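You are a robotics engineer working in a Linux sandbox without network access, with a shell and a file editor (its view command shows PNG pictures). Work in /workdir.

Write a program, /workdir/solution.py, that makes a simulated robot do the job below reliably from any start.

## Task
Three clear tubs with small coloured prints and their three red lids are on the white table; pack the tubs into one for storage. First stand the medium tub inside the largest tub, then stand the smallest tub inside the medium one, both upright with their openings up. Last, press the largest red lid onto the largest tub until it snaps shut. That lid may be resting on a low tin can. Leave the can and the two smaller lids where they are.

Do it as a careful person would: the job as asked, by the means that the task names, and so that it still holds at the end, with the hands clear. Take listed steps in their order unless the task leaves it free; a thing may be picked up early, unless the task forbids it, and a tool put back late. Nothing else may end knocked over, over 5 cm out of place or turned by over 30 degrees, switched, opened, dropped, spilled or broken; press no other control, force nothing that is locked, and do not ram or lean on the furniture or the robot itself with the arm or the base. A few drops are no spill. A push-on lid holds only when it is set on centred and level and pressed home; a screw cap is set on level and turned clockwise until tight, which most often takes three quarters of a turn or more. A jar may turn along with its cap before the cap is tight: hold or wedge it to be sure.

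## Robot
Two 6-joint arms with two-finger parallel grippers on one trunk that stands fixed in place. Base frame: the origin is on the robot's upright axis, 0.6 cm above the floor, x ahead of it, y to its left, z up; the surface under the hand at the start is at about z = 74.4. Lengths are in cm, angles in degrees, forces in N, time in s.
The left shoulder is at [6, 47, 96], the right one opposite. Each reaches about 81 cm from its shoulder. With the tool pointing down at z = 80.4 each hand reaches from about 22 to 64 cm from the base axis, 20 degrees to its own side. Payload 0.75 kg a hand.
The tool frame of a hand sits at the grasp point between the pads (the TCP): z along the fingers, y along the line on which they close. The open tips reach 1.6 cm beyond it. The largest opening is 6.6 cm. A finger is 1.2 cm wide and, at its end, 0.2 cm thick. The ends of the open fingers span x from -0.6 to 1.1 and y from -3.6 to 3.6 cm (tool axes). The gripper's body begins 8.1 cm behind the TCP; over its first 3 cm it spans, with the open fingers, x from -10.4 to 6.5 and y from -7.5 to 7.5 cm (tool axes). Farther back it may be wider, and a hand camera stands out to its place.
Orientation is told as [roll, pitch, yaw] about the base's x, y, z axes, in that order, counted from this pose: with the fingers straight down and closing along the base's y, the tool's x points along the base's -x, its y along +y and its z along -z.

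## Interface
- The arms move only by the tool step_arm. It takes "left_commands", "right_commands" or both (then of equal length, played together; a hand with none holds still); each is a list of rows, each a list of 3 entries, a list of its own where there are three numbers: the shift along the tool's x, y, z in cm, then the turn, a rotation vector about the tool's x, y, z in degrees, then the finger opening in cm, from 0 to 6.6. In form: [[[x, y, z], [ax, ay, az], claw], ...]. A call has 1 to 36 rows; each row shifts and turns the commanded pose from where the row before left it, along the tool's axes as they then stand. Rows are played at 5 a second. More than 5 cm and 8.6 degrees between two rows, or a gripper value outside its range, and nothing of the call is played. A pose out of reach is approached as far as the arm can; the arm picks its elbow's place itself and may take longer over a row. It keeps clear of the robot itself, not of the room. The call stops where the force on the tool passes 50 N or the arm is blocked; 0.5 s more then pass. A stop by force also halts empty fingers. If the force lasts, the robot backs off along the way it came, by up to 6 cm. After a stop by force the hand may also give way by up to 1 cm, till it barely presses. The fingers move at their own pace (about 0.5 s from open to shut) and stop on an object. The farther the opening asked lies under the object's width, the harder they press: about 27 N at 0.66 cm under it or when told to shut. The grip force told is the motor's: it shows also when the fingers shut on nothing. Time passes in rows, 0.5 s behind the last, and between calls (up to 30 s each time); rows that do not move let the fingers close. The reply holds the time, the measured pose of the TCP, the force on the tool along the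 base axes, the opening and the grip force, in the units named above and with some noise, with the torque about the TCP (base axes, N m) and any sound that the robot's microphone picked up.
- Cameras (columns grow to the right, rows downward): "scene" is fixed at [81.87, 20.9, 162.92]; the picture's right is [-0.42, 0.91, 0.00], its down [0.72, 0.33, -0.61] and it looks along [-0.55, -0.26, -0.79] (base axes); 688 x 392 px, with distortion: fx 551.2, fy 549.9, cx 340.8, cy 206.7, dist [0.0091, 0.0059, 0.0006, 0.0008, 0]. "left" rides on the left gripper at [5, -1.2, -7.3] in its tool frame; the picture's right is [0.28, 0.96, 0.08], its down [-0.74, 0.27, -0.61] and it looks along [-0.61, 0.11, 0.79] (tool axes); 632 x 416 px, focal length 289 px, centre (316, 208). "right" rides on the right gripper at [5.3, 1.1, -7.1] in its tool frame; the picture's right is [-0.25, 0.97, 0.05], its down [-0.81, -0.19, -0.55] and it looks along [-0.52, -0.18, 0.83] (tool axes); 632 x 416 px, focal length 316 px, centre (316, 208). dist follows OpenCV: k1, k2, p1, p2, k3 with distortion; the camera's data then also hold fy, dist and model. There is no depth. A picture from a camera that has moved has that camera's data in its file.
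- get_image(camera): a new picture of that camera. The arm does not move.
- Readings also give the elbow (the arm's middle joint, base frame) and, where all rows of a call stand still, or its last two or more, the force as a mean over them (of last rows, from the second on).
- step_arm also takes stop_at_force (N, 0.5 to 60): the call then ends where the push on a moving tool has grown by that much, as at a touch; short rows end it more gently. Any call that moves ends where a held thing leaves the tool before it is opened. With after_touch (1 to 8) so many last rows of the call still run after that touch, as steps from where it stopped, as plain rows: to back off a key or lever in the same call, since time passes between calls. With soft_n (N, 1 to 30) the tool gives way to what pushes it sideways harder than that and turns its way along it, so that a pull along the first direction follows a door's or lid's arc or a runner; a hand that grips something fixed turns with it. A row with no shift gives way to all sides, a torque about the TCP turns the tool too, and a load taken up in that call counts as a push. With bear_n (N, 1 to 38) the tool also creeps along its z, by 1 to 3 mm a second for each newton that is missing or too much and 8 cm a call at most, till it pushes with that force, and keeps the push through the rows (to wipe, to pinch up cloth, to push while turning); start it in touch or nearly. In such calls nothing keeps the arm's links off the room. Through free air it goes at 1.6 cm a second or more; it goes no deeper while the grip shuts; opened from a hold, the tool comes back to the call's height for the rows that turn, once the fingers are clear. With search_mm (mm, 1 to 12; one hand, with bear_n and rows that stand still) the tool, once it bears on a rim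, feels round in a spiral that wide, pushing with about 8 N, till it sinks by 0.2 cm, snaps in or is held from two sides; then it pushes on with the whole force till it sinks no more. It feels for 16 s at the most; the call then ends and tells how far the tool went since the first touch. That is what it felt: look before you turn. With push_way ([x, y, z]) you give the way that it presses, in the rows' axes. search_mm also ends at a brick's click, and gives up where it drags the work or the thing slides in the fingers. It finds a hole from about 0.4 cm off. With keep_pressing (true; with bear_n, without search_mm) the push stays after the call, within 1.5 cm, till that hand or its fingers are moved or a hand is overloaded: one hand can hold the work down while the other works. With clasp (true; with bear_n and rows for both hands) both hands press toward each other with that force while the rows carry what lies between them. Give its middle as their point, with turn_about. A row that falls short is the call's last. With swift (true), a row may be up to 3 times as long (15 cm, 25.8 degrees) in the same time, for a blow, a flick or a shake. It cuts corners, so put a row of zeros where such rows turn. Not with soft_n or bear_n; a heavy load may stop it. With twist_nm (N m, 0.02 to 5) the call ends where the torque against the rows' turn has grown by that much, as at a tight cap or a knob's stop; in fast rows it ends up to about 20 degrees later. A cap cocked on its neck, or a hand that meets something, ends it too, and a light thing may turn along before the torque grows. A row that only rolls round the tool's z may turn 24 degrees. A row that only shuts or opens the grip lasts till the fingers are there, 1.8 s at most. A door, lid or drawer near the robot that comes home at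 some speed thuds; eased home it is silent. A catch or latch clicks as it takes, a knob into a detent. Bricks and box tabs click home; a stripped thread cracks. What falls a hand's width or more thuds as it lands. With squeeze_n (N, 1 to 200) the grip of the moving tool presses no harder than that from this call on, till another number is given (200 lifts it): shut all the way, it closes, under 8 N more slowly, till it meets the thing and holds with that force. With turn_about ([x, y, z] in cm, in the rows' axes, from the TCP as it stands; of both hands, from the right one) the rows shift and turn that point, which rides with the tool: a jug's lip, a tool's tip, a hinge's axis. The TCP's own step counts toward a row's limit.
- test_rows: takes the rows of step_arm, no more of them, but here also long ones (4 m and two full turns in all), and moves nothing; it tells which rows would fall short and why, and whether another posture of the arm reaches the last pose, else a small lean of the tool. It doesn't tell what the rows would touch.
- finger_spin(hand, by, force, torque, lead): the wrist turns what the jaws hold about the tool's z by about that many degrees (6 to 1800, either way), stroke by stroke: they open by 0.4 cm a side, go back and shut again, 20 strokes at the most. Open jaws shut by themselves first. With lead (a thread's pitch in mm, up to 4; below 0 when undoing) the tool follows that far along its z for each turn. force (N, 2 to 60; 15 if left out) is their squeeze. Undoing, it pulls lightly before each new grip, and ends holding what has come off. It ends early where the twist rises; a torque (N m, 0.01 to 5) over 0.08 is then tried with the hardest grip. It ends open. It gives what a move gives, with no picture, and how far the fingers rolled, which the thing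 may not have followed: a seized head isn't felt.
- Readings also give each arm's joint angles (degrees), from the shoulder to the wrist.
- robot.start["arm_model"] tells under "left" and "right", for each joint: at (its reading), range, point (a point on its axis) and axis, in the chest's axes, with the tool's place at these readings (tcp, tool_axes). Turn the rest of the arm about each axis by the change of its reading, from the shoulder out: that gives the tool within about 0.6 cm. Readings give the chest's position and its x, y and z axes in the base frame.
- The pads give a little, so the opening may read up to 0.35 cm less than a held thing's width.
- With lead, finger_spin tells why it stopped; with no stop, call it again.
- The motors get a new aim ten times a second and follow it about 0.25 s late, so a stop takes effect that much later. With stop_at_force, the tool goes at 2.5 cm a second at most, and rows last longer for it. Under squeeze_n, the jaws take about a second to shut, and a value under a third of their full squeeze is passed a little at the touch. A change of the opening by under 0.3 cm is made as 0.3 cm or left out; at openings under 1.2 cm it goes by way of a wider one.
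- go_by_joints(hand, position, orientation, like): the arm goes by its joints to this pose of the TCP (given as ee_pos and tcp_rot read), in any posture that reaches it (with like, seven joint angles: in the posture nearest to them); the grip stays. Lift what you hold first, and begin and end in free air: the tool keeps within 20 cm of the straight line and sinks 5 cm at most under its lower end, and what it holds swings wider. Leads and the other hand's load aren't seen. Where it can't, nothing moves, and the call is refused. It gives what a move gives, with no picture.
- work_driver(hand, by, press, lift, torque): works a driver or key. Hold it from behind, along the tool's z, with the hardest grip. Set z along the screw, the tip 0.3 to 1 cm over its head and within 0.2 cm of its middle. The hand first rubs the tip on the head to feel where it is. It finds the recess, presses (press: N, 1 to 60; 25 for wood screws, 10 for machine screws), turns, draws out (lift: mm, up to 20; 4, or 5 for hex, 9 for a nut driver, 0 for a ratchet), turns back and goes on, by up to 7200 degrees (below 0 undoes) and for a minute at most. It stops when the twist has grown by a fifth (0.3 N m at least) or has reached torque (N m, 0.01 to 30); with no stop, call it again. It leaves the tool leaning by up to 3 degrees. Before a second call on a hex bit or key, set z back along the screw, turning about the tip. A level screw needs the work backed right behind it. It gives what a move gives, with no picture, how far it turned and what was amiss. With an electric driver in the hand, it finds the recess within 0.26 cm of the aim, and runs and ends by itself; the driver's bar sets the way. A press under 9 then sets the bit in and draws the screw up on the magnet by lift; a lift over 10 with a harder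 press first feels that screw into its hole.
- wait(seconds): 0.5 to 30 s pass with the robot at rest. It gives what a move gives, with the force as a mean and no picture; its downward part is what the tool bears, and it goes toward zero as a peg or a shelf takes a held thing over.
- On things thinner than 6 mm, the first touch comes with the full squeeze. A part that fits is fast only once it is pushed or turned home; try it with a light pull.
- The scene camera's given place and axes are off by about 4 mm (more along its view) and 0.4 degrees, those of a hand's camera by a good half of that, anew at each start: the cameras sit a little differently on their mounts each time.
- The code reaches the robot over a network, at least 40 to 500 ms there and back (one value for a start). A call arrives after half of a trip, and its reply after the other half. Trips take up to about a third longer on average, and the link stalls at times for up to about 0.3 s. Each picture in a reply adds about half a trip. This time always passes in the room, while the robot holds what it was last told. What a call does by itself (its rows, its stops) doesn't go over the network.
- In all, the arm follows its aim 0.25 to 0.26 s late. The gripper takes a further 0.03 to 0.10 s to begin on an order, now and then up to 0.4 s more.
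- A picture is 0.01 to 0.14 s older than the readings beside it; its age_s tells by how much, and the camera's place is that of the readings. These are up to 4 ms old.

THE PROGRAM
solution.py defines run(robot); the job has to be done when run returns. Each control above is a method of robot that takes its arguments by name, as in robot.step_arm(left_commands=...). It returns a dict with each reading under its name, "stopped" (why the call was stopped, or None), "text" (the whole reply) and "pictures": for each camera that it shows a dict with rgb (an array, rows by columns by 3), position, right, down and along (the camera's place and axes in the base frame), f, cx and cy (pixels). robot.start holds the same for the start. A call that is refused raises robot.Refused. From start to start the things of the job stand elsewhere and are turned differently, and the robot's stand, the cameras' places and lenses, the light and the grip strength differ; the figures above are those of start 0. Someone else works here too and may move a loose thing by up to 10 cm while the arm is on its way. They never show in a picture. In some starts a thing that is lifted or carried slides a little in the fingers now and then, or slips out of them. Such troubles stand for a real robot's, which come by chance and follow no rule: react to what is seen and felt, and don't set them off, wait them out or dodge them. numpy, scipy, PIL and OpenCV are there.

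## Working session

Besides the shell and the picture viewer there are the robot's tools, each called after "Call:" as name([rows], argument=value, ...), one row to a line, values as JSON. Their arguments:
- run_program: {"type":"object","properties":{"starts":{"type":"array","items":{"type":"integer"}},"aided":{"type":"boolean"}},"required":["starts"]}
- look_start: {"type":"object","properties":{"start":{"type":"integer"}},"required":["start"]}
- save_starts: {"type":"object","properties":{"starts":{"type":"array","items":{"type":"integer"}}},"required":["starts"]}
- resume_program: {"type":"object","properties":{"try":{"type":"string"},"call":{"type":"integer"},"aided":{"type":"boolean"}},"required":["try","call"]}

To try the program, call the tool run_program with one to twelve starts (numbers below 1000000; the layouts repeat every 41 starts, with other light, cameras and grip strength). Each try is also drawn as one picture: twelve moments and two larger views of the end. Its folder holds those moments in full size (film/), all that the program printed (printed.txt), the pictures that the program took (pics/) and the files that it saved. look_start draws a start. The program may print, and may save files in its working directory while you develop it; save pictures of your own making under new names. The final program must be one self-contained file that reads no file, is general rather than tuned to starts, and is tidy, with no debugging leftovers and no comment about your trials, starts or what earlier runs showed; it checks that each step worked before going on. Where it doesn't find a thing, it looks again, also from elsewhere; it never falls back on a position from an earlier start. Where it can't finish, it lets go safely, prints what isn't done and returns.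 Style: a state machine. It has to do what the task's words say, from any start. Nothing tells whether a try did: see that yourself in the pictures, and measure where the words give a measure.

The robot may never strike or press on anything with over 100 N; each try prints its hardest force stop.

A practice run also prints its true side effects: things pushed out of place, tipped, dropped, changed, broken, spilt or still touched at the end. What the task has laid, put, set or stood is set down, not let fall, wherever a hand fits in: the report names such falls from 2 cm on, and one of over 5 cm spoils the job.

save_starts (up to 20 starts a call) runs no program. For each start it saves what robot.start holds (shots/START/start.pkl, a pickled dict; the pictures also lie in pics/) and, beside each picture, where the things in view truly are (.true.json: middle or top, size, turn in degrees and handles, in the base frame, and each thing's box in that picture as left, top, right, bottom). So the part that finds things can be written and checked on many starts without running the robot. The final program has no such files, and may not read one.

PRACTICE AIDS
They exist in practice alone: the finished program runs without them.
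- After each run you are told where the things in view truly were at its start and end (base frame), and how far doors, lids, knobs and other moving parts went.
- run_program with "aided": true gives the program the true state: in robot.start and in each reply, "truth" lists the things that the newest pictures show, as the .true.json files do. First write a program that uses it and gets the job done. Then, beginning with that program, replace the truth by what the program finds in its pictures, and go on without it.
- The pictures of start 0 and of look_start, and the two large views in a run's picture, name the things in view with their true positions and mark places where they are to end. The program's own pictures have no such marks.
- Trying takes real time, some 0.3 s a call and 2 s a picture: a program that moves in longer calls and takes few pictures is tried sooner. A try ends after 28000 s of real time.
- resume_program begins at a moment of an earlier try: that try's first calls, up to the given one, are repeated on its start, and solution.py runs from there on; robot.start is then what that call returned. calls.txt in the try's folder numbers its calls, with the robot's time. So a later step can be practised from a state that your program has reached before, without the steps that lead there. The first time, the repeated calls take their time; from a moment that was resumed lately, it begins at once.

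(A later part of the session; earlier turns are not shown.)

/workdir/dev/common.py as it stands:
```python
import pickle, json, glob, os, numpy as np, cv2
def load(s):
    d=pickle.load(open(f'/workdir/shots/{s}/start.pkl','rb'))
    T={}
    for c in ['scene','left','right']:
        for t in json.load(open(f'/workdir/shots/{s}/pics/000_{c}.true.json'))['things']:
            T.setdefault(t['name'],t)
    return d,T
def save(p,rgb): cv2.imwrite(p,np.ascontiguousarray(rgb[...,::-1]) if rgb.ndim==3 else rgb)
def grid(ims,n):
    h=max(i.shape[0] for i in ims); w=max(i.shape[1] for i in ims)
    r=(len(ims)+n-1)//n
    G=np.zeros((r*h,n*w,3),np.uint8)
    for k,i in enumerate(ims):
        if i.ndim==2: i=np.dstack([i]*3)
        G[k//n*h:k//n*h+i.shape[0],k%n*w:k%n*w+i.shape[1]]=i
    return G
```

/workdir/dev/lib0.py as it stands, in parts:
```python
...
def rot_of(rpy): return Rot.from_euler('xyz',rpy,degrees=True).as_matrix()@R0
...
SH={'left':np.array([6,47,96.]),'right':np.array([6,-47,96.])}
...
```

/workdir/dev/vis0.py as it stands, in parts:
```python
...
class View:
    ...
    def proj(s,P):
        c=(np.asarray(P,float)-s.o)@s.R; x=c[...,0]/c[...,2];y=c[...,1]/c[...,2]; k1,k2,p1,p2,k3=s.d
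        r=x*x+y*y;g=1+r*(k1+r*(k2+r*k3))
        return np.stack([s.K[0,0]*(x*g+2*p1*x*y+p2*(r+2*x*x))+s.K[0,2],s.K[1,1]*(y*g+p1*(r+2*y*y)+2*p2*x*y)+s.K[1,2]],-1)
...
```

```bash
cd /workdir; head -75 runs/005_start3/printed.txt | cut -c1-200
```

```text
           t=3.7 aim [ 35. -45. 105.] err [ 0.16  0.12 -0.42] rerr [ 1.2  0.1 -0.2] lag [ 0.5  0.3 -0.8 -1.1  0.4  0.3] F [-7.6, 0.2, -0.5] w 6.59 gf 0.1 
above      t=5.8 aim [37.4 27.6 87.6] err [-0.11  0.22  0.  ] rerr [-0.1  0.1 -0.1] lag [ 0.4  1.   0.1  0.  -0.4  0.3] F [1.3, -2.3, 6.5] w 2.59 gf 0.0 
 trim      t=6.8 aim [37.4 27.6 87.6] err [-0.02  0.16  0.  ] rerr [0.1 0.2 0.3] lag [ 0.6  1.  -0.8 -0.2  0.   0.5] F [-5.9, 4.9, 2.1] w 2.59 gf 0.1 
 trim      t=7.8 aim [37.4 27.6 87.6] err [ 0.05 -0.17 -0.11] rerr [ 0.  -0.2 -0.2] lag [ 0.4  0.8 -0.8  0.  -0.2  0. ] F [-11.3, 8.1, 1.6] w 2.59 gf 0.0 
 trim      t=8.8 aim [37.4 27.6 87.6] err [ 0.02 -0.04 -0.06] rerr [-0.  -0.1 -0.2] lag [ 0.1 -1.1  0.   0.1  0.5  0.2] F [12.8, -8.9, -4.5] w 2.59 gf 0.1 
   lid left 444 [40.06 32.86 77.4 ] tilt [ 0.  -0.9] res 0.012
   truth large lid [39.6, 32.8, 78.0] 0 [77.5, 78.4] -114.0
near       t=10.4 aim [37.86 27.65 81.5 ] err [ 0.11 -0.02  0.06] rerr [-0.1 -0.2  0.3] lag [ 0.1  0.8  0.2  0.2  0.  -0.1] F [1.5, -2.8, 6.3] w 2.59 gf 0.1 
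 trim      t=11.4 aim [37.86 27.65 81.5 ] err [-0.04  0.05 -0.04] rerr [0.1 0.2 0.3] lag [ 0.1  0.7  0.2  0.1  0.5 -0.3] F [2.7, -2.0, 4.3] w 2.59 gf 0.0 
   lid left 589 [39.96 32.63 77.35] tilt [-0.1 -0.9] res 0.017
   truth large lid [39.6, 32.8, 78.0] 0 [77.5, 78.4] -114.0
down       t=13.4 aim [37.76 27.42 79.45] err [-0.01 -0.01  0.15] rerr [-0.  -0.1 -0.3] lag [ 0.3  1.1  0.2 -0.1 -0.2  0.2] F [3.6, -1.0, 10.5] w 2.62 gf 0.1 
 trim      t=14.4 aim [37.76 27.42 79.45] err [ 0.12 -0.12  0.12] rerr [-0.1 -0.4  0. ] lag [ 0.2  1.2 -0.6  0.1 -0.1 -0.1] F [-11.9, 8.8, 12.5] w 2.62 gf 0.1 
 trim      t=15.4 aim [37.76 27.42 79.45] err [ 0.11 -0.12  0.13] rerr [ 0.1 -0.4 -0.4] lag [-0.1  1.3  0.5  0.5  0.5 -0.5] F [-1.0, 0.5, 11.0] w 2.59 gf 0.0 
 trim      t=16.4 aim [37.76 27.42 79.45] err [ 0.08 -0.1   0.13] rerr [-0.4 -0.1 -0.2] lag [-0.1  1.4  0.6  0.1  0.5  0. ] F [0.3, 0.1, 11.7] w 2.62 gf 0.2 
   lid left 671 [40.01 32.44 77.6 ] tilt [-1.1 -3.9] res 0.016
   truth large lid [39.7, 32.6, 78.2] 3 [77.4, 79.0] -114.0
grip       t=18.0 [37.64, 27.42, 79.31] F [3.8, -2.5, 10.0] w 0.68 gf 33.1 
   lid left 461 [39.83 32.43 78.62] tilt [ -3.6 -17.1] res 0.017
   truth large lid [39.5, 32.6, 79.1] 16 [76.9, 81.3] -115.0
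lift       t=19.8 aim [37.76 27.42 81.45] err [-0.22  0.13 -0.55] rerr [0.8 0.9 0.1] lag [ 0.1 -1.4 -0.1  0.1  0.1 -0.1] F [-0.2, 0.8, -10.1] w 0.68 gf 32.7 
   lid left 462 [38.18 32.43 78.87] tilt [-158.3  -68.4] res 0.014
   truth large lid [39.4, 32.7, 80.8] 17 [78.5, 83.1] -115.0
lift       t=21.8 aim [37.76 27.42 86.45] err [-0.16  0.17 -0.09] rerr [-0.1  0.4  0.1] lag [ 0.2 -1.3 -0.4 -0.2  0.1  0.2] F [-0.9, 0.9, -9.8] w 0.68 gf 33.3 
   lid left 465 [39.79 32.6  85.65] tilt [ -4.2 -17.2] res 0.016
   truth large lid [39.5, 32.7, 86.2] 16 [84.0, 88.3] -115.0
carry      t=24.5 aim [37.78 11.75 84.46] err [-0.02  0.09 -0.02] rerr [ 0.5 -0.2  0.1] lag [ 0.1  0.6 -0.4  0.4 -0.2 -0.5] F [-10.8, 13.6, 1.8] w 0.68 gf 32.3 
 trim      t=25.5 aim [37.78 11.75 84.46] err [ 0.18 -0.18  0.09] rerr [-0.3 -0.4 -0. ] lag [-0.3 -1.4 -0.1  0.5 -0.5 -0.6] F [-1.2, 1.4, -5.3] w 0.68 gf 33.1 
 trim      t=26.5 aim [37.78 11.75 84.46] err [ 0.04 -0.1  -0.  ] rerr [-0.1 -0.2 -0. ] lag [-0.3 -1.5  0.5  0.6  0.2 -0.7] F [12.2, -14.0, -4.6] w 0.68 gf 33.7 
 trim      t=27.6 aim [37.78 11.75 84.46] err [-0.03  0.01 -0.02] rerr [-0.   0.3 -0.1] lag [-0.2 -1.6  0.6  0.3  0.  -0.3] F [10.3, -13.6, -4.2] w 0.68 gf 33.2 
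   lid left 466 [41.44 15.82 83.75] tilt [ -9.  -14.9] res 0.018
   truth large lid [41.2, 16.1, 84.3] 16 [82.1, 86.4] -134.0
servo      t=29.1 aim [37.97 12.02 84.46] err [ 0.08  0.03 -0.17] rerr [-0.3 -0.4 -0.1] lag [-0.2 -1.6  0.2  0.4  0.2 -0.1] F [14.8, -13.5, -4.6] w 0.68 gf 33.1 
 trim      t=30.2 aim [37.97 12.02 84.46] err [-0.08  0.15  0.02] rerr [ 0.4  0.3 -0. ] lag [ 0.1 -1.5 -0.5  0.4  0.2 -0. ] F [-1.8, 2.1, -9.7] w 0.68 gf 32.8 
 trim      t=31.4 aim [37.97 12.02 84.46] err [ 0.02 -0.15  0.05] rerr [-0.3 -0.1 -0.2] lag [ 0.  -1.6  0.4  0.5 -0.2 -0.1] F [13.7, -13.1, -4.2] w 0.68 gf 33.6 
 trim      t=32.4 aim [37.97 12.02 84.46] err [-0.08  0.13 -0.07] rerr [0.1 0.3 0.1] lag [-0.  -1.5  0.2  0.   0.3  0.3] F [8.1, -8.4, -6.1] w 0.68 gf 33.4 
   lid left 464 [41.35 15.86 82.15] tilt [-0.8  0.4] res 0.013
   truth large lid [41.3, 16.1, 82.8] 4 [81.9, 83.8] -133.0
servo      t=33.9 aim [37.79 12.05 83.59] err [ 0.23 -0.13  0.24] rerr [-0.2 -0.8  0.3] lag [ 0.1  0.6  0.3  0.6  0.2 -0.5] F [3.3, -2.1, 6.0] w 0.68 gf 33.1 
 trim      t=35.0 aim [37.79 12.05 83.59] err [-0.12  0.   -0.02] rerr [ 0.1  0.4 -0.3] lag [-0.1  0.4  0.5  0.6  0.2 -0.4] F [0.4, -1.8, 3.4] w 0.68 gf 33.0 
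 trim      t=36.0 aim [37.79 12.05 83.59] err [ 0.04  0.12 -0.05] rerr [ 0.3  0.3 -0. ] lag [ 0.  -1.7  0.7  0.4 -0.8 -0.1] F [3.9, -3.3, -4.9] w 0.68 gf 33.3 
 trim      t=37.0 aim [37.79 12.05 83.59] err [ 0.15  0.   -0.14] rerr [-0.1 -0.3  0.3] lag [ 0.2 -1.8  0.7  0.8 -0.3 -0.5] F [13.8, -11.4, -5.7] w 0.68 gf 32.6 
   lid left 467 [41.39 15.78 81.24] tilt [-1.3  0.4] res 0.014
   truth large lid [41.4, 16.1, 81.9] 4 [80.9, 82.9] -133.0
servo      t=38.4 aim [37.74 11.95 82.75] err [-0.09 -0.01  0.28] rerr [-0.3 -0.3  0. ] lag [ 0.1  0.7  0.2  0.6  0.  -0.4] F [3.8, -1.7, 5.9] w 0.68 gf 32.9 
 trim      t=39.4 aim [37.74 11.95 82.75] err [-0.11  0.03  0.06] rerr [-0.1  0.2 -0.1] lag [-0.1  0.9 -0.8  0.2  0.4  0. ] F [-13.5, 10.7, 1.6] w 0.68 gf 33.1 
 trim      t=40.4 aim [37.74 11.95 82.75] err [ 0.25 -0.11  0.01] rerr [ 0.1 -0.1  0.4] lag [-0.1  0.5 -0.2  0.4 -0.3 -0.5] F [-11.1, 8.4, 2.4] w 0.68 gf 33.4 
 trim      t=41.5 aim [37.74 11.95 82.75] err [-0.12  0.09 -0.15] rerr [-0.1  0.2 -0.3] lag [-0.1 -1.4  0.4  0.5 -0.2 -0.3] F [14.0, -12.1, -3.3] w 0.68 gf 33.1 
set        t=42.7 aim [37.74 11.95 82.25] err [-0.02 -0.02  0.24] rerr [-0.3  0.1  0.3] lag [ 0.2  0.8  0.2  0.2 -0.3 -0.5] F [-4.8, 4.1, 6.6] w 0.68 gf 33.2 
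   lid left 456 [41.17 15.65 80.52] tilt [-0.  -3.9] res 0.009
   truth large lid [41.2, 15.9, 81.2] 3 [80.3, 82.0] -133.0
   truth large printed tub [41.3, 15.9, 77.6] 2 [73.9, 81.3] 72.0
grip       t=45.1 [37.68, 11.81, 82.69] F [5.2, -4.6, 4.7] w 1.92 gf 0.0 
   lid left 470 [41.52 15.83 80.33] tilt [ 2.6 -3.3] res 0.006
   truth large lid [41.5, 16.1, 81.0] 0 [80.5, 81.5] -133.0
   truth large printed tub [41.5, 16.1, 77.4] 0 [74.0, 80.8] 71.0
up         t=46.9 aim [37.74 11.95 86.25] err [-0.05  0.1  -0.19] rerr [ 0.5  0.2 -0. ] lag [ 0.1 -1.6 -0.4  0.5  0.1 -0.3] F [-2.0, 0.5, -9.5] w 1.97 gf 0.1 
   lid left 556 [41.55 16.08 80.32] tilt [ 0.9 -1.1] res 0.009
   truth large lid [41.5, 16.2, 81.0] 0 [80.5, 81.4] -134.0
   truth large printed tub [41.5, 16.2, 77.4] 0 [74.0, 80.8] 71.0
over       t=48.5 aim [41.55 16.08 84.92] err [ 0.11 -0.28  0.2 ] rerr [-0.4  0.1 -0.2] lag [ 0.1  0.1  0.3  0.1 -0.3  0.2] F [-14.4, 12.4, -0.1] w 0.0 gf 25.6 
 trim      t=49.5 aim [41.55 16.08 84.92] err [ 0.06  0.09 -0.19] rerr [ 0.2 -0.2  0.3] lag [ 0.1 -1.9  1.   0.4 -0.5 -0.3] F [16.2, -11.7, -3.2] w 0.0 gf 25.3 
 trim      t=50.5 aim [41.55 16.08 84.92] err [-0.15 -0.01 -0.05] rerr [-0.   0.4 -0. ] lag [ 0.1 -2.   0.1  0.4 -0.2 -0.4] F [-2.8, 1.9, -8.2] w 0.0 gf 25.6 
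 trim      t=51.7 aim [41.55 16.08 84.92] err [ 0.16 -0.17  0.11] rerr [-0.4 -0.4 -0.1] lag [ 0.1 -1.9  0.2  0.1 -0.4  0. ] F [-1.5, 0.6, -8.4] w 0.0 gf 26.5 
over       t=53.5 aim [41.55 16.08 82.72] err [-0.    0.06  0.25] rerr [-0.1 -0.3 -0.1] lag [ 0.1  0.4  0.7  0.2 -0.2  0.1] F [3.9, -2.4, 5.2] w 0.0 gf 26.0 
 trim      t=54.5 aim [41.55 16.08 82.72] err [-0.21  0.1  -0.03] rerr [0.2 0.5 0.1] lag [ 0.1  0.5 -0.3  0.1 -0.   0.2] F [-13.8, 12.0, 0.5] w 0.0 gf 25.5 
 trim      t=55.5 aim [41.55 16.08 82.72] err [ 0.09  0.   -0.02] rerr [ 0.2 -0.3  0.1] lag [ 0.1  0.4 -0.2  0.2 -0.5 -0.1] F [-12.9, 10.7, 3.1] w 0.0 gf 25.7 
 trim      t=56.5 aim [41.55 16.08 82.72] err [-0.16  0.06 -0.16] rerr [ 0.1  0.3 -0. ] lag [-0.2 -1.5  0.4  0.4  0.1 -0.4] F [12.5, -13.7, -6.1] w 0.0 gf 25.9 
press8     t=59.5 [41.85, 15.8, 82.28] F [5.0, -4.1, 12.8] w 0.0 gf 25.5 
   lid left 633 [42.11 15.51 79.88] tilt [-1.5 -0.9] res 0.005
   truth large lid [41.8, 16.0, 80.7] 0 [80.2, 81.2] -134.0
   truth large printed tub [41.8, 16.0, 77.4] 0 [74.0, 80.8] 71.0
press16    t=62.7 [42.1, 15.59, 82.27] F [1.1, -1.3, 19.4] w 0.0 gf 25.3 
   lid left 629 [42.36 15.29 79.87] tilt [-1.7 -0.8] res 0.006
   truth large lid [42.0, 15.7, 80.7] 0 [80.2, 81.2] -134.0
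```

View /workdir/runs/005_start3/film.png

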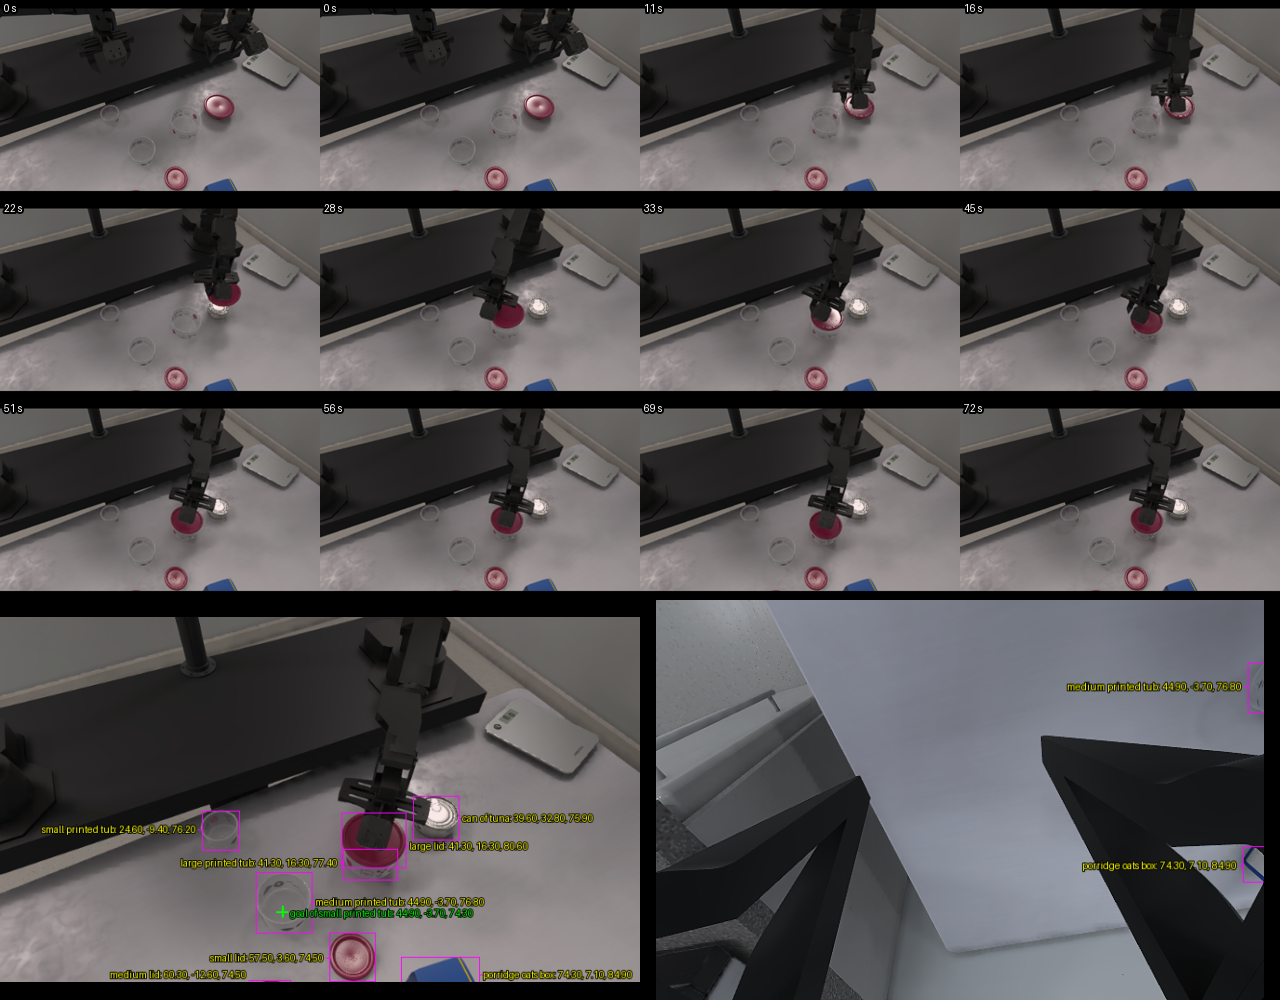

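```bash
cd /workdir/dev; cat > a3.py <<'E'
from common import *; from vis0 import *
np.set_printoptions(precision=2,suppress=True,linewidth=200)
ims=[];M=[]
for s in range(60):
    d,T=load(s)
    for h in SH:
        v=View(d['pictures'][h]); R=rot_of(d[h+'_tcp_rot']); p=np.array(d[h+'_ee_pos'])
        M.append(np.r_[R.T@(v.o-p),R.T@v.R[:,2],R.T@v.R[:,0],v.K[0,0]])
        if s<6:
            for sg in (-1,1):
                u=v.proj(p+R@[0.3,3.3*sg,1.5]).round().astype(int)
                im=cv2.resize(np.clip(cv2.getRectSubPix(v.rgb,(61,61),(float(u[0]),float(u[1])))*1.8,0,255).astype(np.uint8),None,fx=4,fy=4,interpolation=cv2.INTER_CUBIC)
                for x in (-.6,0,.6):
                    for y in (3.3,3.5):
                        q=(v.proj(p+R@[x,y*sg,1.6])-u+30.5)*4
                        cv2.circle(im,tuple(q.astype(int).tolist()),2,(255,0,0),-1)
                ims.append(im)
M=np.array(M);print(M.mean(0),M.min(0),M.max(0),sep='\n')
save('t.png',grid(ims,6))
save('t2.png',grid([cv2.resize(load(s)[0]['pictures'][h]['rgb'],None,fx=.5,fy=.5,interpolation=cv2.INTER_AREA) for s in range(1,13) for h in SH],4))
E
python3 a3.py
```

```text
[  5.    -0.    -7.26  -0.57  -0.01   0.8   -0.     0.96   0.01 288.22]
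[  4.31  -1.88  -7.63  -0.66  -0.23   0.75  -0.35   0.94  -0.1  255.5 ]
[  5.6    2.    -6.92  -0.5    0.22   0.85   0.34   0.99   0.1  323.3 ]
```

View /workdir/dev/t.png

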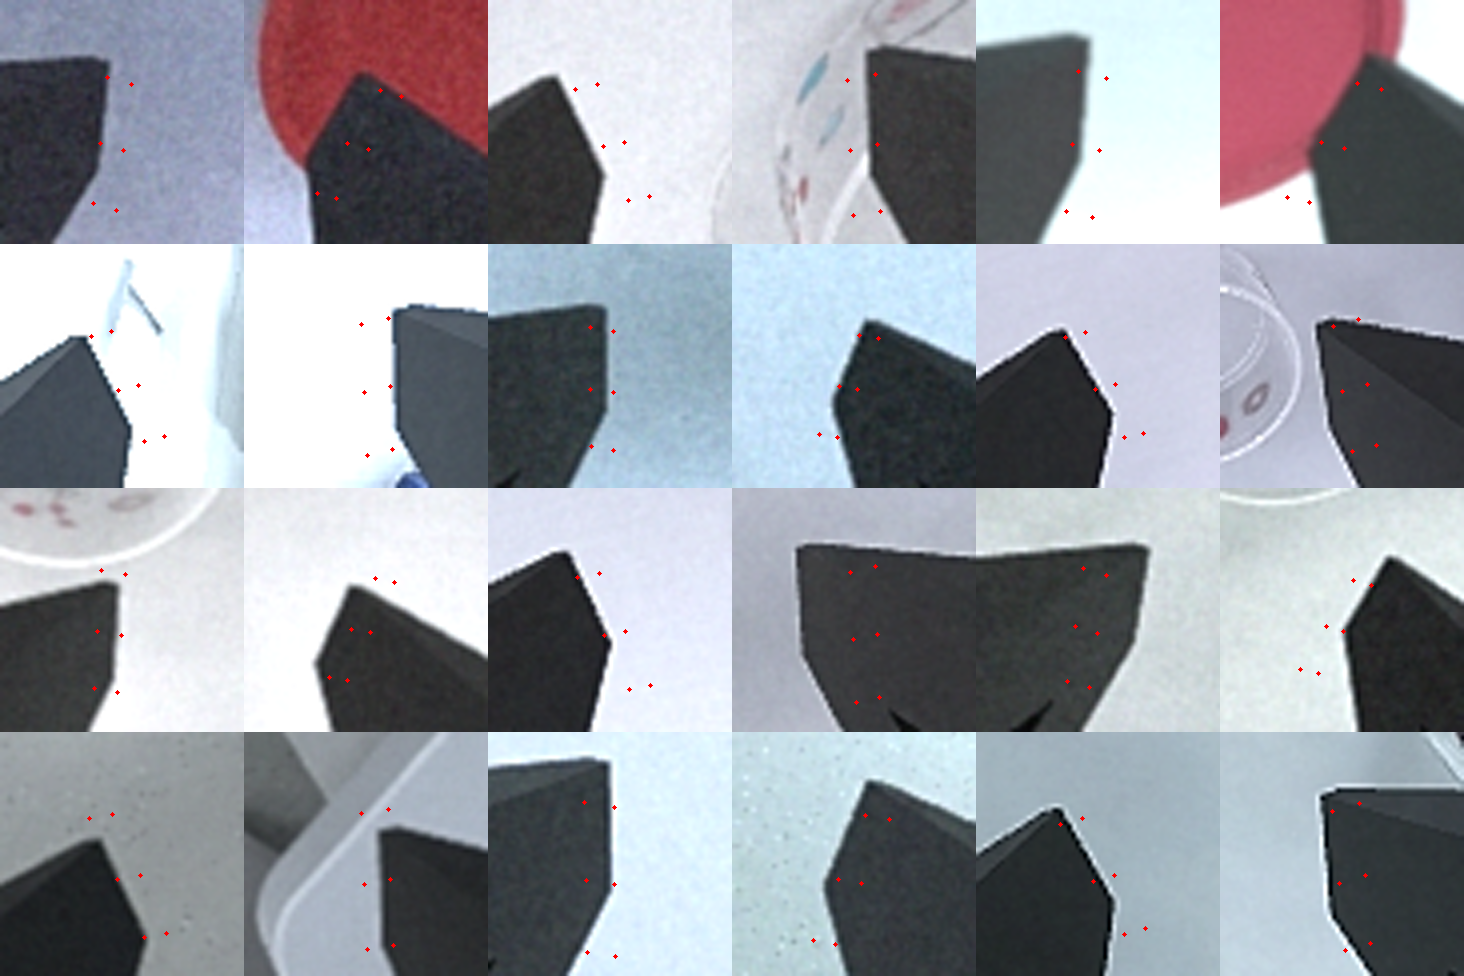

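View /workdir/dev/t2.png

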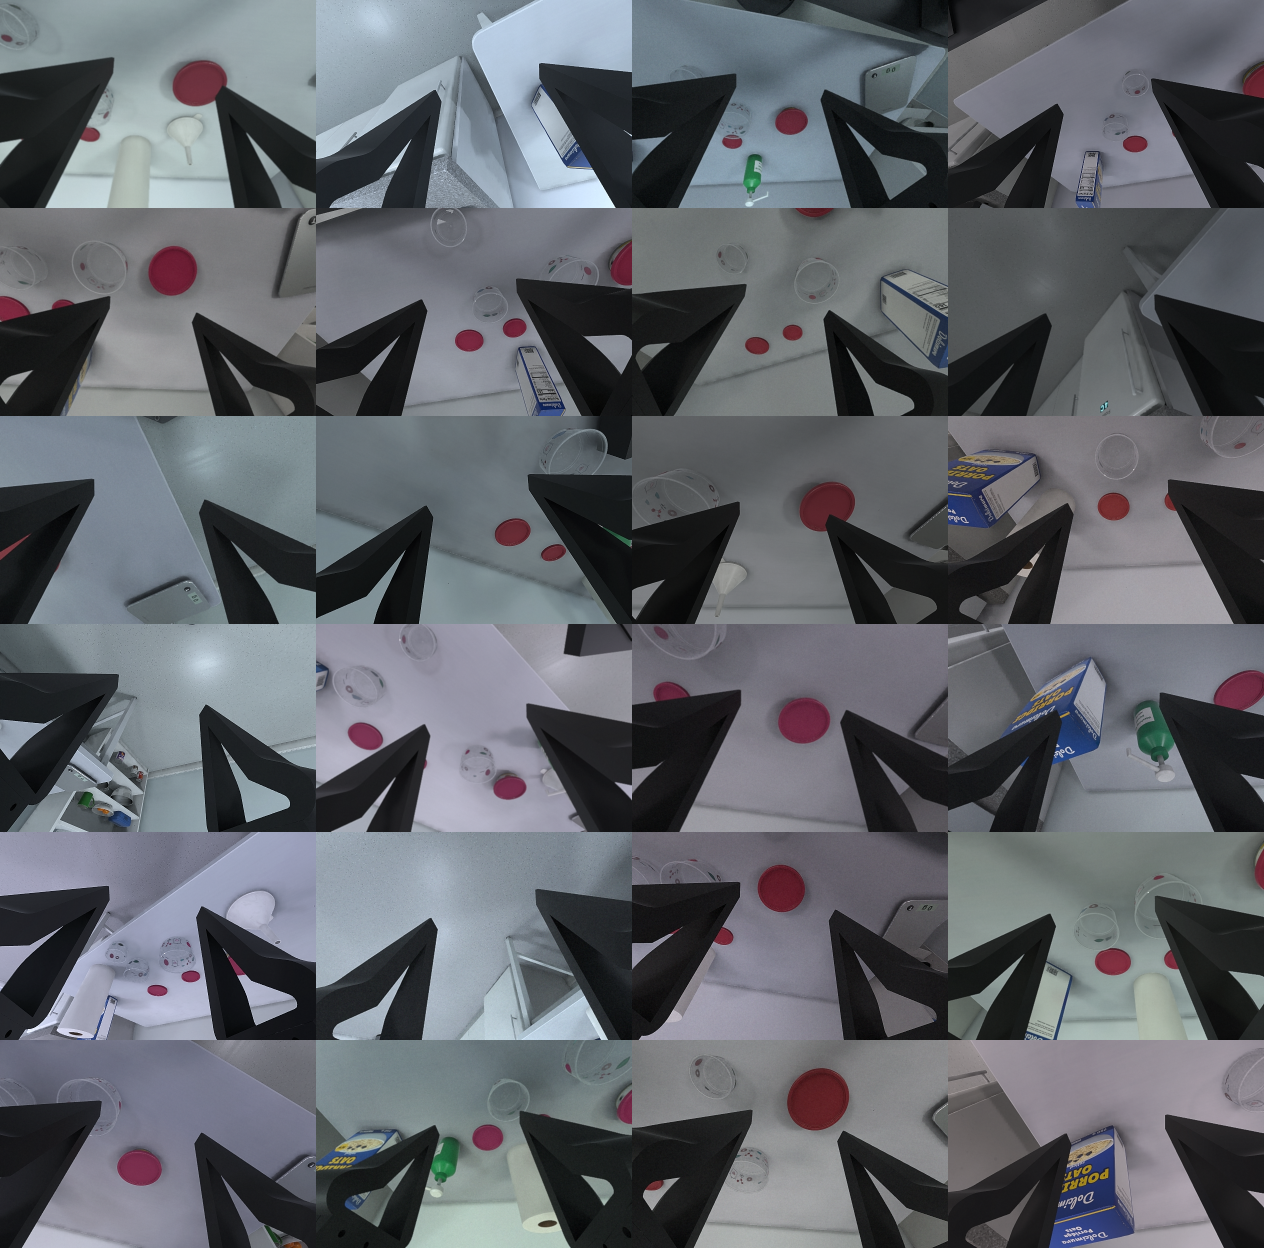

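```bash
cd /workdir/dev; cat > a4.py <<'E'
from common import *; from vis0 import *
np.set_printoptions(precision=3,suppress=True,linewidth=200)
V=[]
for s in range(60):
    d,T=load(s)
    for h in SH:
        v=View(d['pictures'][h]); R=rot_of(d[h+'_tcp_rot']); p=np.array(d[h+'_ee_pos'])
        v.o=R.T@(v.o-p); v.R=R.T@v.R; v.g=cv2.GaussianBlur(v.rgb.max(2).astype(np.float32),(0,0),1.0); V.append(v)
def samp(im,uv): return ndi.map_coordinates(im,[uv[...,1],uv[...,0]],order=1,mode='nearest')
def model(g):
    x0,x1,t,ax,ay,cx,cy=g; P=[];D=[];S=[]
    for sg in (-1,1):
        m=np.array([1,sg,1])
        for a,d,ts in (([x0,3.3+t,1.6],[-ax,-ay,1],-np.linspace(.25,2.2,8)),([x0,3.3,1.6],[x1-x0,0,0],np.linspace(.2,.8,6)),([x1,3.3,1.6],[cx,cy,-1],np.linspace(.25,2.2,8))):
            for u in ts: P.append((np.array(a)+u*np.array(d))*m);D.append(np.array(d)*m*sg)
    return np.array(P),np.array(D)
def normals(v,P,D):
    t=v.proj(P+.01*D)-v.proj(P);t/=np.linalg.norm(t,axis=-1,keepdims=True);return np.stack([t[...,1],-t[...,0]],-1)
g=np.array([.7,-.2,.15,.15,.33,-.15,0])
G=np.stack(np.meshgrid(np.arange(-.7,.71,.07),np.arange(-.7,.71,.07),np.arange(-1.2,1.21,.15)),-1).reshape(-1,3)
for it in range(3):
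    P,D=model(g);offs=[];obs=[]
    for v in V:
        n=normals(v,P,D);O=G@v.R.T;uv=v.proj(P[None]-O[:,None])
        sc=np.clip(np.log(samp(v.g,uv+3*n)+5)-np.log(samp(v.g,uv-3*n)+5),-.5,.5).mean(1)
        o=O[sc.argmax()];uv=v.proj(P-o);s=np.arange(-5,5.01,.1)
        pr=samp(v.g,uv[:,None]+(s[:,None]+.7)*n[:,None])-samp(v.g,uv[:,None]+(s[:,None]-.7)*n[:,None])
        obs.append((uv+s[pr.argmax(1)][:,None]*n,n));offs.append(o)
    def per(g):
        P,D=model(g);out=[];O=[]
        for v,(e,n),o in zip(V,obs,offs):
            o=o.copy()
            for k in range(3):
                f=lambda o:((v.proj(P-o)-e)*n).sum(1)
                r=f(o);J=np.array([(f(o+d*1e-4)-r)/1e-4 for d in np.eye(3)]).T;w=1/np.sqrt(1+(r/.7)**2*(k>0))
                o-=np.linalg.lstsq(J*w[:,None],r*w,rcond=None)[0]
            out.append(np.r_[f(o),(o@v.R)/[.15,.15,.3]*.2]);O.append(o@v.R)
        return np.array(out),np.array(O)
    g=least_squares(lambda g:per(g)[0].ravel(),g,loss='soft_l1',f_scale=.5,max_nfev=15).x
    r,O=per(g);print(g,np.median(abs(r)),np.sort(np.median(abs(r),axis=1))[-5:],O.mean(0),O.std(0),abs(O).max(0))
print(np.median(r,0))
E
time python3 a4.py
```

```text
[ 0.709 -0.183  0.195  0.178  0.264 -0.12  -0.004] 2.1381353991032883 [2.856 2.981 3.01  3.225 3.324] [-0.005 -0.063  0.191] [0.552 0.461 0.878] [0.788 0.815 1.55 ]
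[ 0.741 -0.229  0.109  0.189  0.247 -0.077 -0.006] 2.1153533969673153 [2.921 2.956 3.022 3.064 3.6  ] [ 0.029 -0.068  0.258] [0.533 0.464 0.906] [0.769 0.809 1.574]
[ 0.737 -0.276  0.095  0.202  0.205 -0.046 -0.005] 2.2311347906104904 [3.057 3.061 3.158 3.27  3.296] [ 0.033 -0.096  0.38 ] [0.53  0.448 0.84 ] [0.77  0.752 1.541]
[ 0.32   0.005 -0.854 -0.172 -0.04  -0.126  0.523 -0.006 -0.071 -0.298  0.499  0.541 -0.344 -0.203  0.625 -0.34  -0.563 -0.272 -0.05   1.079  0.176 -0.812  0.139 -0.165  0.032 -0.197  0.222  0.272
  0.229 -0.419 -0.296  0.116  0.288 -0.054 -0.337  0.648 -0.146 -0.09  -0.215 -0.003  0.995  1.264 -0.123 -1.17   0.135 -0.134  0.419]
real	0m19.309s
user	0m18.557s
sys	0m2.271s
```

```bash
cd /workdir/dev; sed -i 's/return np.stack(\[t\[...,1\],-t\[...,0\]\],-1)/return np.stack([-t[...,1],t[...,0]],-1)/' a4.py; time python3 a4.py
```

```text
[ 0.716 -0.205  0.27   0.206  0.398 -0.308  0.07 ] 0.19102860333647229 [0.38  0.38  0.387 0.396 0.403] [-0.016 -0.036  0.09 ] [0.161 0.137 0.265] [0.368 0.408 0.794]
[ 0.743 -0.215  0.267  0.206  0.42  -0.36   0.099] 0.16093324429430833 [0.356 0.374 0.387 0.396 0.403] [-0.017 -0.037  0.086] [0.163 0.141 0.268] [0.368 0.417 0.809]
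[ 0.746 -0.213  0.265  0.205  0.422 -0.357  0.098] 0.1635984302318691 [0.358 0.36  0.382 0.386 0.424] [-0.017 -0.038  0.084] [0.163 0.142 0.268] [0.369 0.423 0.81 ]
[-0.042  0.041 -0.017 -0.001 -0.024  0.006 -0.022  0.018 -0.001 -0.025  0.015 -0.014 -0.036  0.003  0.013  0.05   0.026  0.014 -0.023 -0.019  0.007 -0.02   0.022 -0.008  0.024  0.009 -0.003  0.009
  0.017 -0.057  0.059 -0.003  0.003 -0.025 -0.07  -0.042 -0.005  0.026 -0.06  -0.006  0.024  0.009  0.067  0.061 -0.016 -0.042  0.068]
real	0m20.128s
user	0m19.698s
sys	0m2.164s
```

```bash
cd /workdir/dev; cat > a5.py <<'E'
from common import *; from vis0 import *
ims=[]
for s in range(18,48):
    d,T=load(s); v=View(d['pictures']['scene'])
    for n in ('large','medium','small'):
        t=T[n+' printed tub'];c=np.array(t['centre']);u=v.proj(c)
        k=int(v.K[0,0]/np.linalg.norm(c-v.o)*t['size'][0]*1.7)
        im=cv2.getRectSubPix(v.rgb,(k,k),(float(u[0]),float(u[1]))).astype(float)
        im=(im/np.median(im)-1)*300+140
        ims.append(cv2.resize(np.clip(im,0,255).astype(np.uint8),(140,140),interpolation=cv2.INTER_CUBIC))
save('t.png',grid(ims,9))
E
python3 a5.py
```

```text
(no output)
```

View /workdir/dev/t.png

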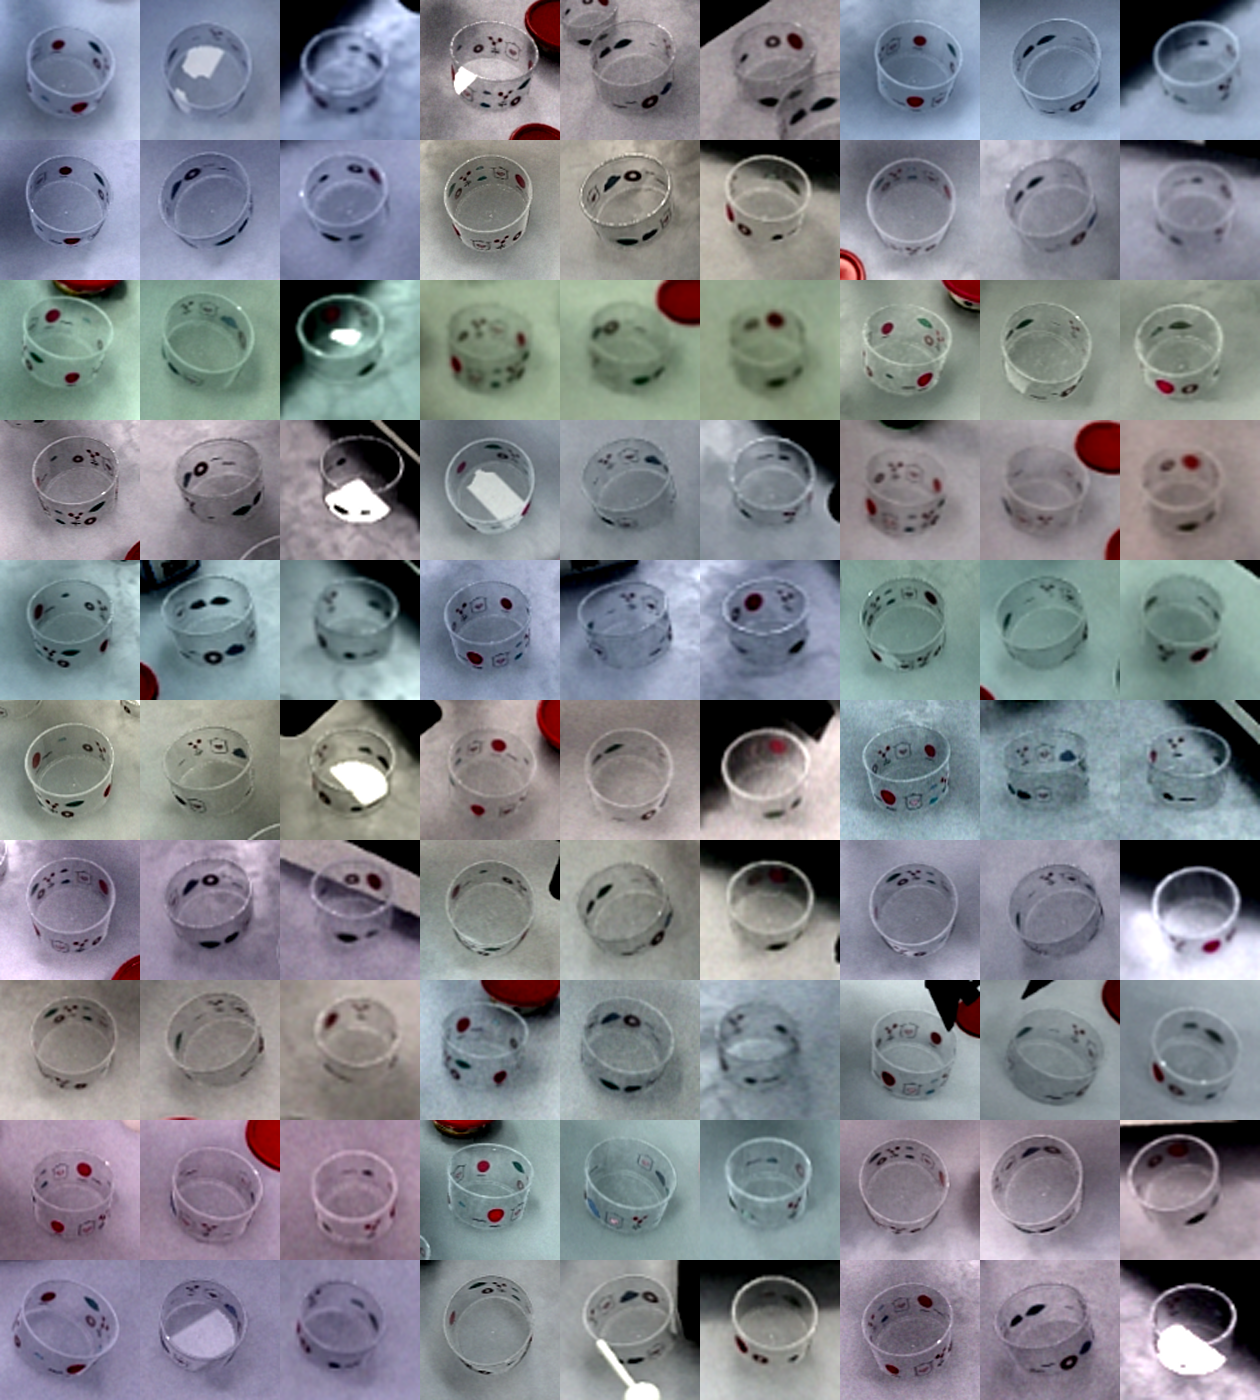

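Call:
save_starts(starts=[60,61,62,63,64,65,66,67,68,69,70,71,72,73,74,75,76,77,78,79])

```text
shots/60: start.pkl, pics/000_scene.true.json, pics/000_right.true.json, pics/000_left.true.json
shots/61: start.pkl, pics/000_scene.true.json, pics/000_right.true.json, pics/000_left.true.json
shots/62: start.pkl, pics/000_scene.true.json, pics/000_right.true.json, pics/000_left.true.json
shots/63: start.pkl, pics/000_scene.true.json, pics/000_right.true.json, pics/000_left.true.json
shots/64: start.pkl, pics/000_scene.true.json, pics/000_right.true.json, pics/000_left.true.json
shots/65: start.pkl, pics/000_scene.true.json, pics/000_right.true.json, pics/000_left.true.json
shots/66: start.pkl, pics/000_scene.true.json, pics/000_right.true.json, pics/000_left.true.json
shots/67: start.pkl, pics/000_scene.true.json, pics/000_right.true.json, pics/000_left.true.json
shots/68: start.pkl, pics/000_scene.true.json, pics/000_right.true.json, pics/000_left.true.json
shots/69: start.pkl, pics/000_scene.true.json, pics/000_right.true.json, pics/000_left.true.json
shots/70: start.pkl, pics/000_scene.true.json, pics/000_right.true.json, pics/000_left.true.json
shots/71: start.pkl, pics/000_scene.true.json, pics/000_right.true.json, pics/000_left.true.json
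shots/72: start.pkl, pics/000_scene.true.json, pics/000_right.true.json, pics/000_left.true.json
shots/73: start.pkl, pics/000_scene.true.json, pics/000_right.true.json, pics/000_left.true.json
shots/74: start.pkl, pics/000_scene.true.json, pics/000_right.true.json, pics/000_left.true.json
shots/75: start.pkl, pics/000_scene.true.json, pics/000_right.true.json, pics/000_left.true.json
shots/76: start.pkl, pics/000_scene.true.json, pics/000_right.true.json, pics/000_left.true.json
shots/77: start.pkl, pics/000_scene.true.json, pics/000_right.true.json, pics/000_left.true.json
shots/78: start.pkl, pics/000_scene.true.json, pics/000_right.true.json, pics/000_left.true.json
shots/79: start.pkl, pics/000_scene.true.json, pics/000_right.true.json, pics/000_left.true.json
```

Call:
save_starts(starts=[80,81,82,83,84,85,86,87,88,89,90,91,92,93,94,95,96,97,98,99])

```text
shots/80: start.pkl, pics/000_scene.true.json, pics/000_right.true.json, pics/000_left.true.json
shots/81: start.pkl, pics/000_scene.true.json, pics/000_right.true.json, pics/000_left.true.json
shots/82: start.pkl, pics/000_scene.true.json, pics/000_right.true.json, pics/000_left.true.json
shots/83: start.pkl, pics/000_scene.true.json, pics/000_right.true.json, pics/000_left.true.json
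shots/84: start.pkl, pics/000_scene.true.json, pics/000_right.true.json, pics/000_left.true.json
shots/85: start.pkl, pics/000_scene.true.json, pics/000_right.true.json, pics/000_left.true.json
shots/86: start.pkl, pics/000_scene.true.json, pics/000_right.true.json, pics/000_left.true.json
shots/87: start.pkl, pics/000_scene.true.json, pics/000_right.true.json, pics/000_left.true.json
shots/88: start.pkl, pics/000_scene.true.json, pics/000_right.true.json, pics/000_left.true.json
shots/89: start.pkl, pics/000_scene.true.json, pics/000_right.true.json, pics/000_left.true.json
shots/90: start.pkl, pics/000_scene.true.json, pics/000_right.true.json, pics/000_left.true.json
shots/91: start.pkl, pics/000_scene.true.json, pics/000_right.true.json, pics/000_left.true.json
shots/92: start.pkl, pics/000_scene.true.json, pics/000_right.true.json, pics/000_left.true.json
shots/93: start.pkl, pics/000_scene.true.json, pics/000_right.true.json, pics/000_left.true.json
shots/94: start.pkl, pics/000_scene.true.json, pics/000_right.true.json, pics/000_left.true.json
shots/95: start.pkl, pics/000_scene.true.json, pics/000_right.true.json, pics/000_left.true.json
shots/96: start.pkl, pics/000_scene.true.json, pics/000_right.true.json, pics/000_left.true.json
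shots/97: start.pkl, pics/000_scene.true.json, pics/000_right.true.json, pics/000_left.true.json
shots/98: start.pkl, pics/000_scene.true.json, pics/000_right.true.json, pics/000_left.true.json
shots/99: start.pkl, pics/000_scene.true.json, pics/000_right.true.json, pics/000_left.true.json
```

Call:
save_starts(starts=[100,101,102,103,104,105,106,107,108,109,110,111,112,113,114,115,116,117,118,119])

```text
shots/100: start.pkl, pics/000_scene.true.json, pics/000_right.true.json, pics/000_left.true.json
shots/101: start.pkl, pics/000_scene.true.json, pics/000_right.true.json, pics/000_left.true.json
shots/102: start.pkl, pics/000_scene.true.json, pics/000_right.true.json, pics/000_left.true.json
shots/103: start.pkl, pics/000_scene.true.json, pics/000_right.true.json, pics/000_left.true.json
shots/104: start.pkl, pics/000_scene.true.json, pics/000_right.true.json, pics/000_left.true.json
shots/105: start.pkl, pics/000_scene.true.json, pics/000_right.true.json, pics/000_left.true.json
shots/106: start.pkl, pics/000_scene.true.json, pics/000_right.true.json, pics/000_left.true.json
shots/107: start.pkl, pics/000_scene.true.json, pics/000_right.true.json, pics/000_left.true.json
shots/108: start.pkl, pics/000_scene.true.json, pics/000_right.true.json, pics/000_left.true.json
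shots/109: start.pkl, pics/000_scene.true.json, pics/000_right.true.json, pics/000_left.true.json
shots/110: start.pkl, pics/000_scene.true.json, pics/000_right.true.json, pics/000_left.true.json
shots/111: start.pkl, pics/000_scene.true.json, pics/000_right.true.json, pics/000_left.true.json
shots/112: start.pkl, pics/000_scene.true.json, pics/000_right.true.json, pics/000_left.true.json
shots/113: start.pkl, pics/000_scene.true.json, pics/000_right.true.json, pics/000_left.true.json
shots/114: start.pkl, pics/000_scene.true.json, pics/000_right.true.json, pics/000_left.true.json
shots/115: start.pkl, pics/000_scene.true.json, pics/000_right.true.json, pics/000_left.true.json
shots/116: start.pkl, pics/000_scene.true.json, pics/000_right.true.json, pics/000_left.true.json
shots/117: start.pkl, pics/000_scene.true.json, pics/000_right.true.json, pics/000_left.true.json
shots/118: start.pkl, pics/000_scene.true.json, pics/000_right.true.json, pics/000_left.true.json
shots/119: start.pkl, pics/000_scene.true.json, pics/000_right.true.json, pics/000_left.true.json
```

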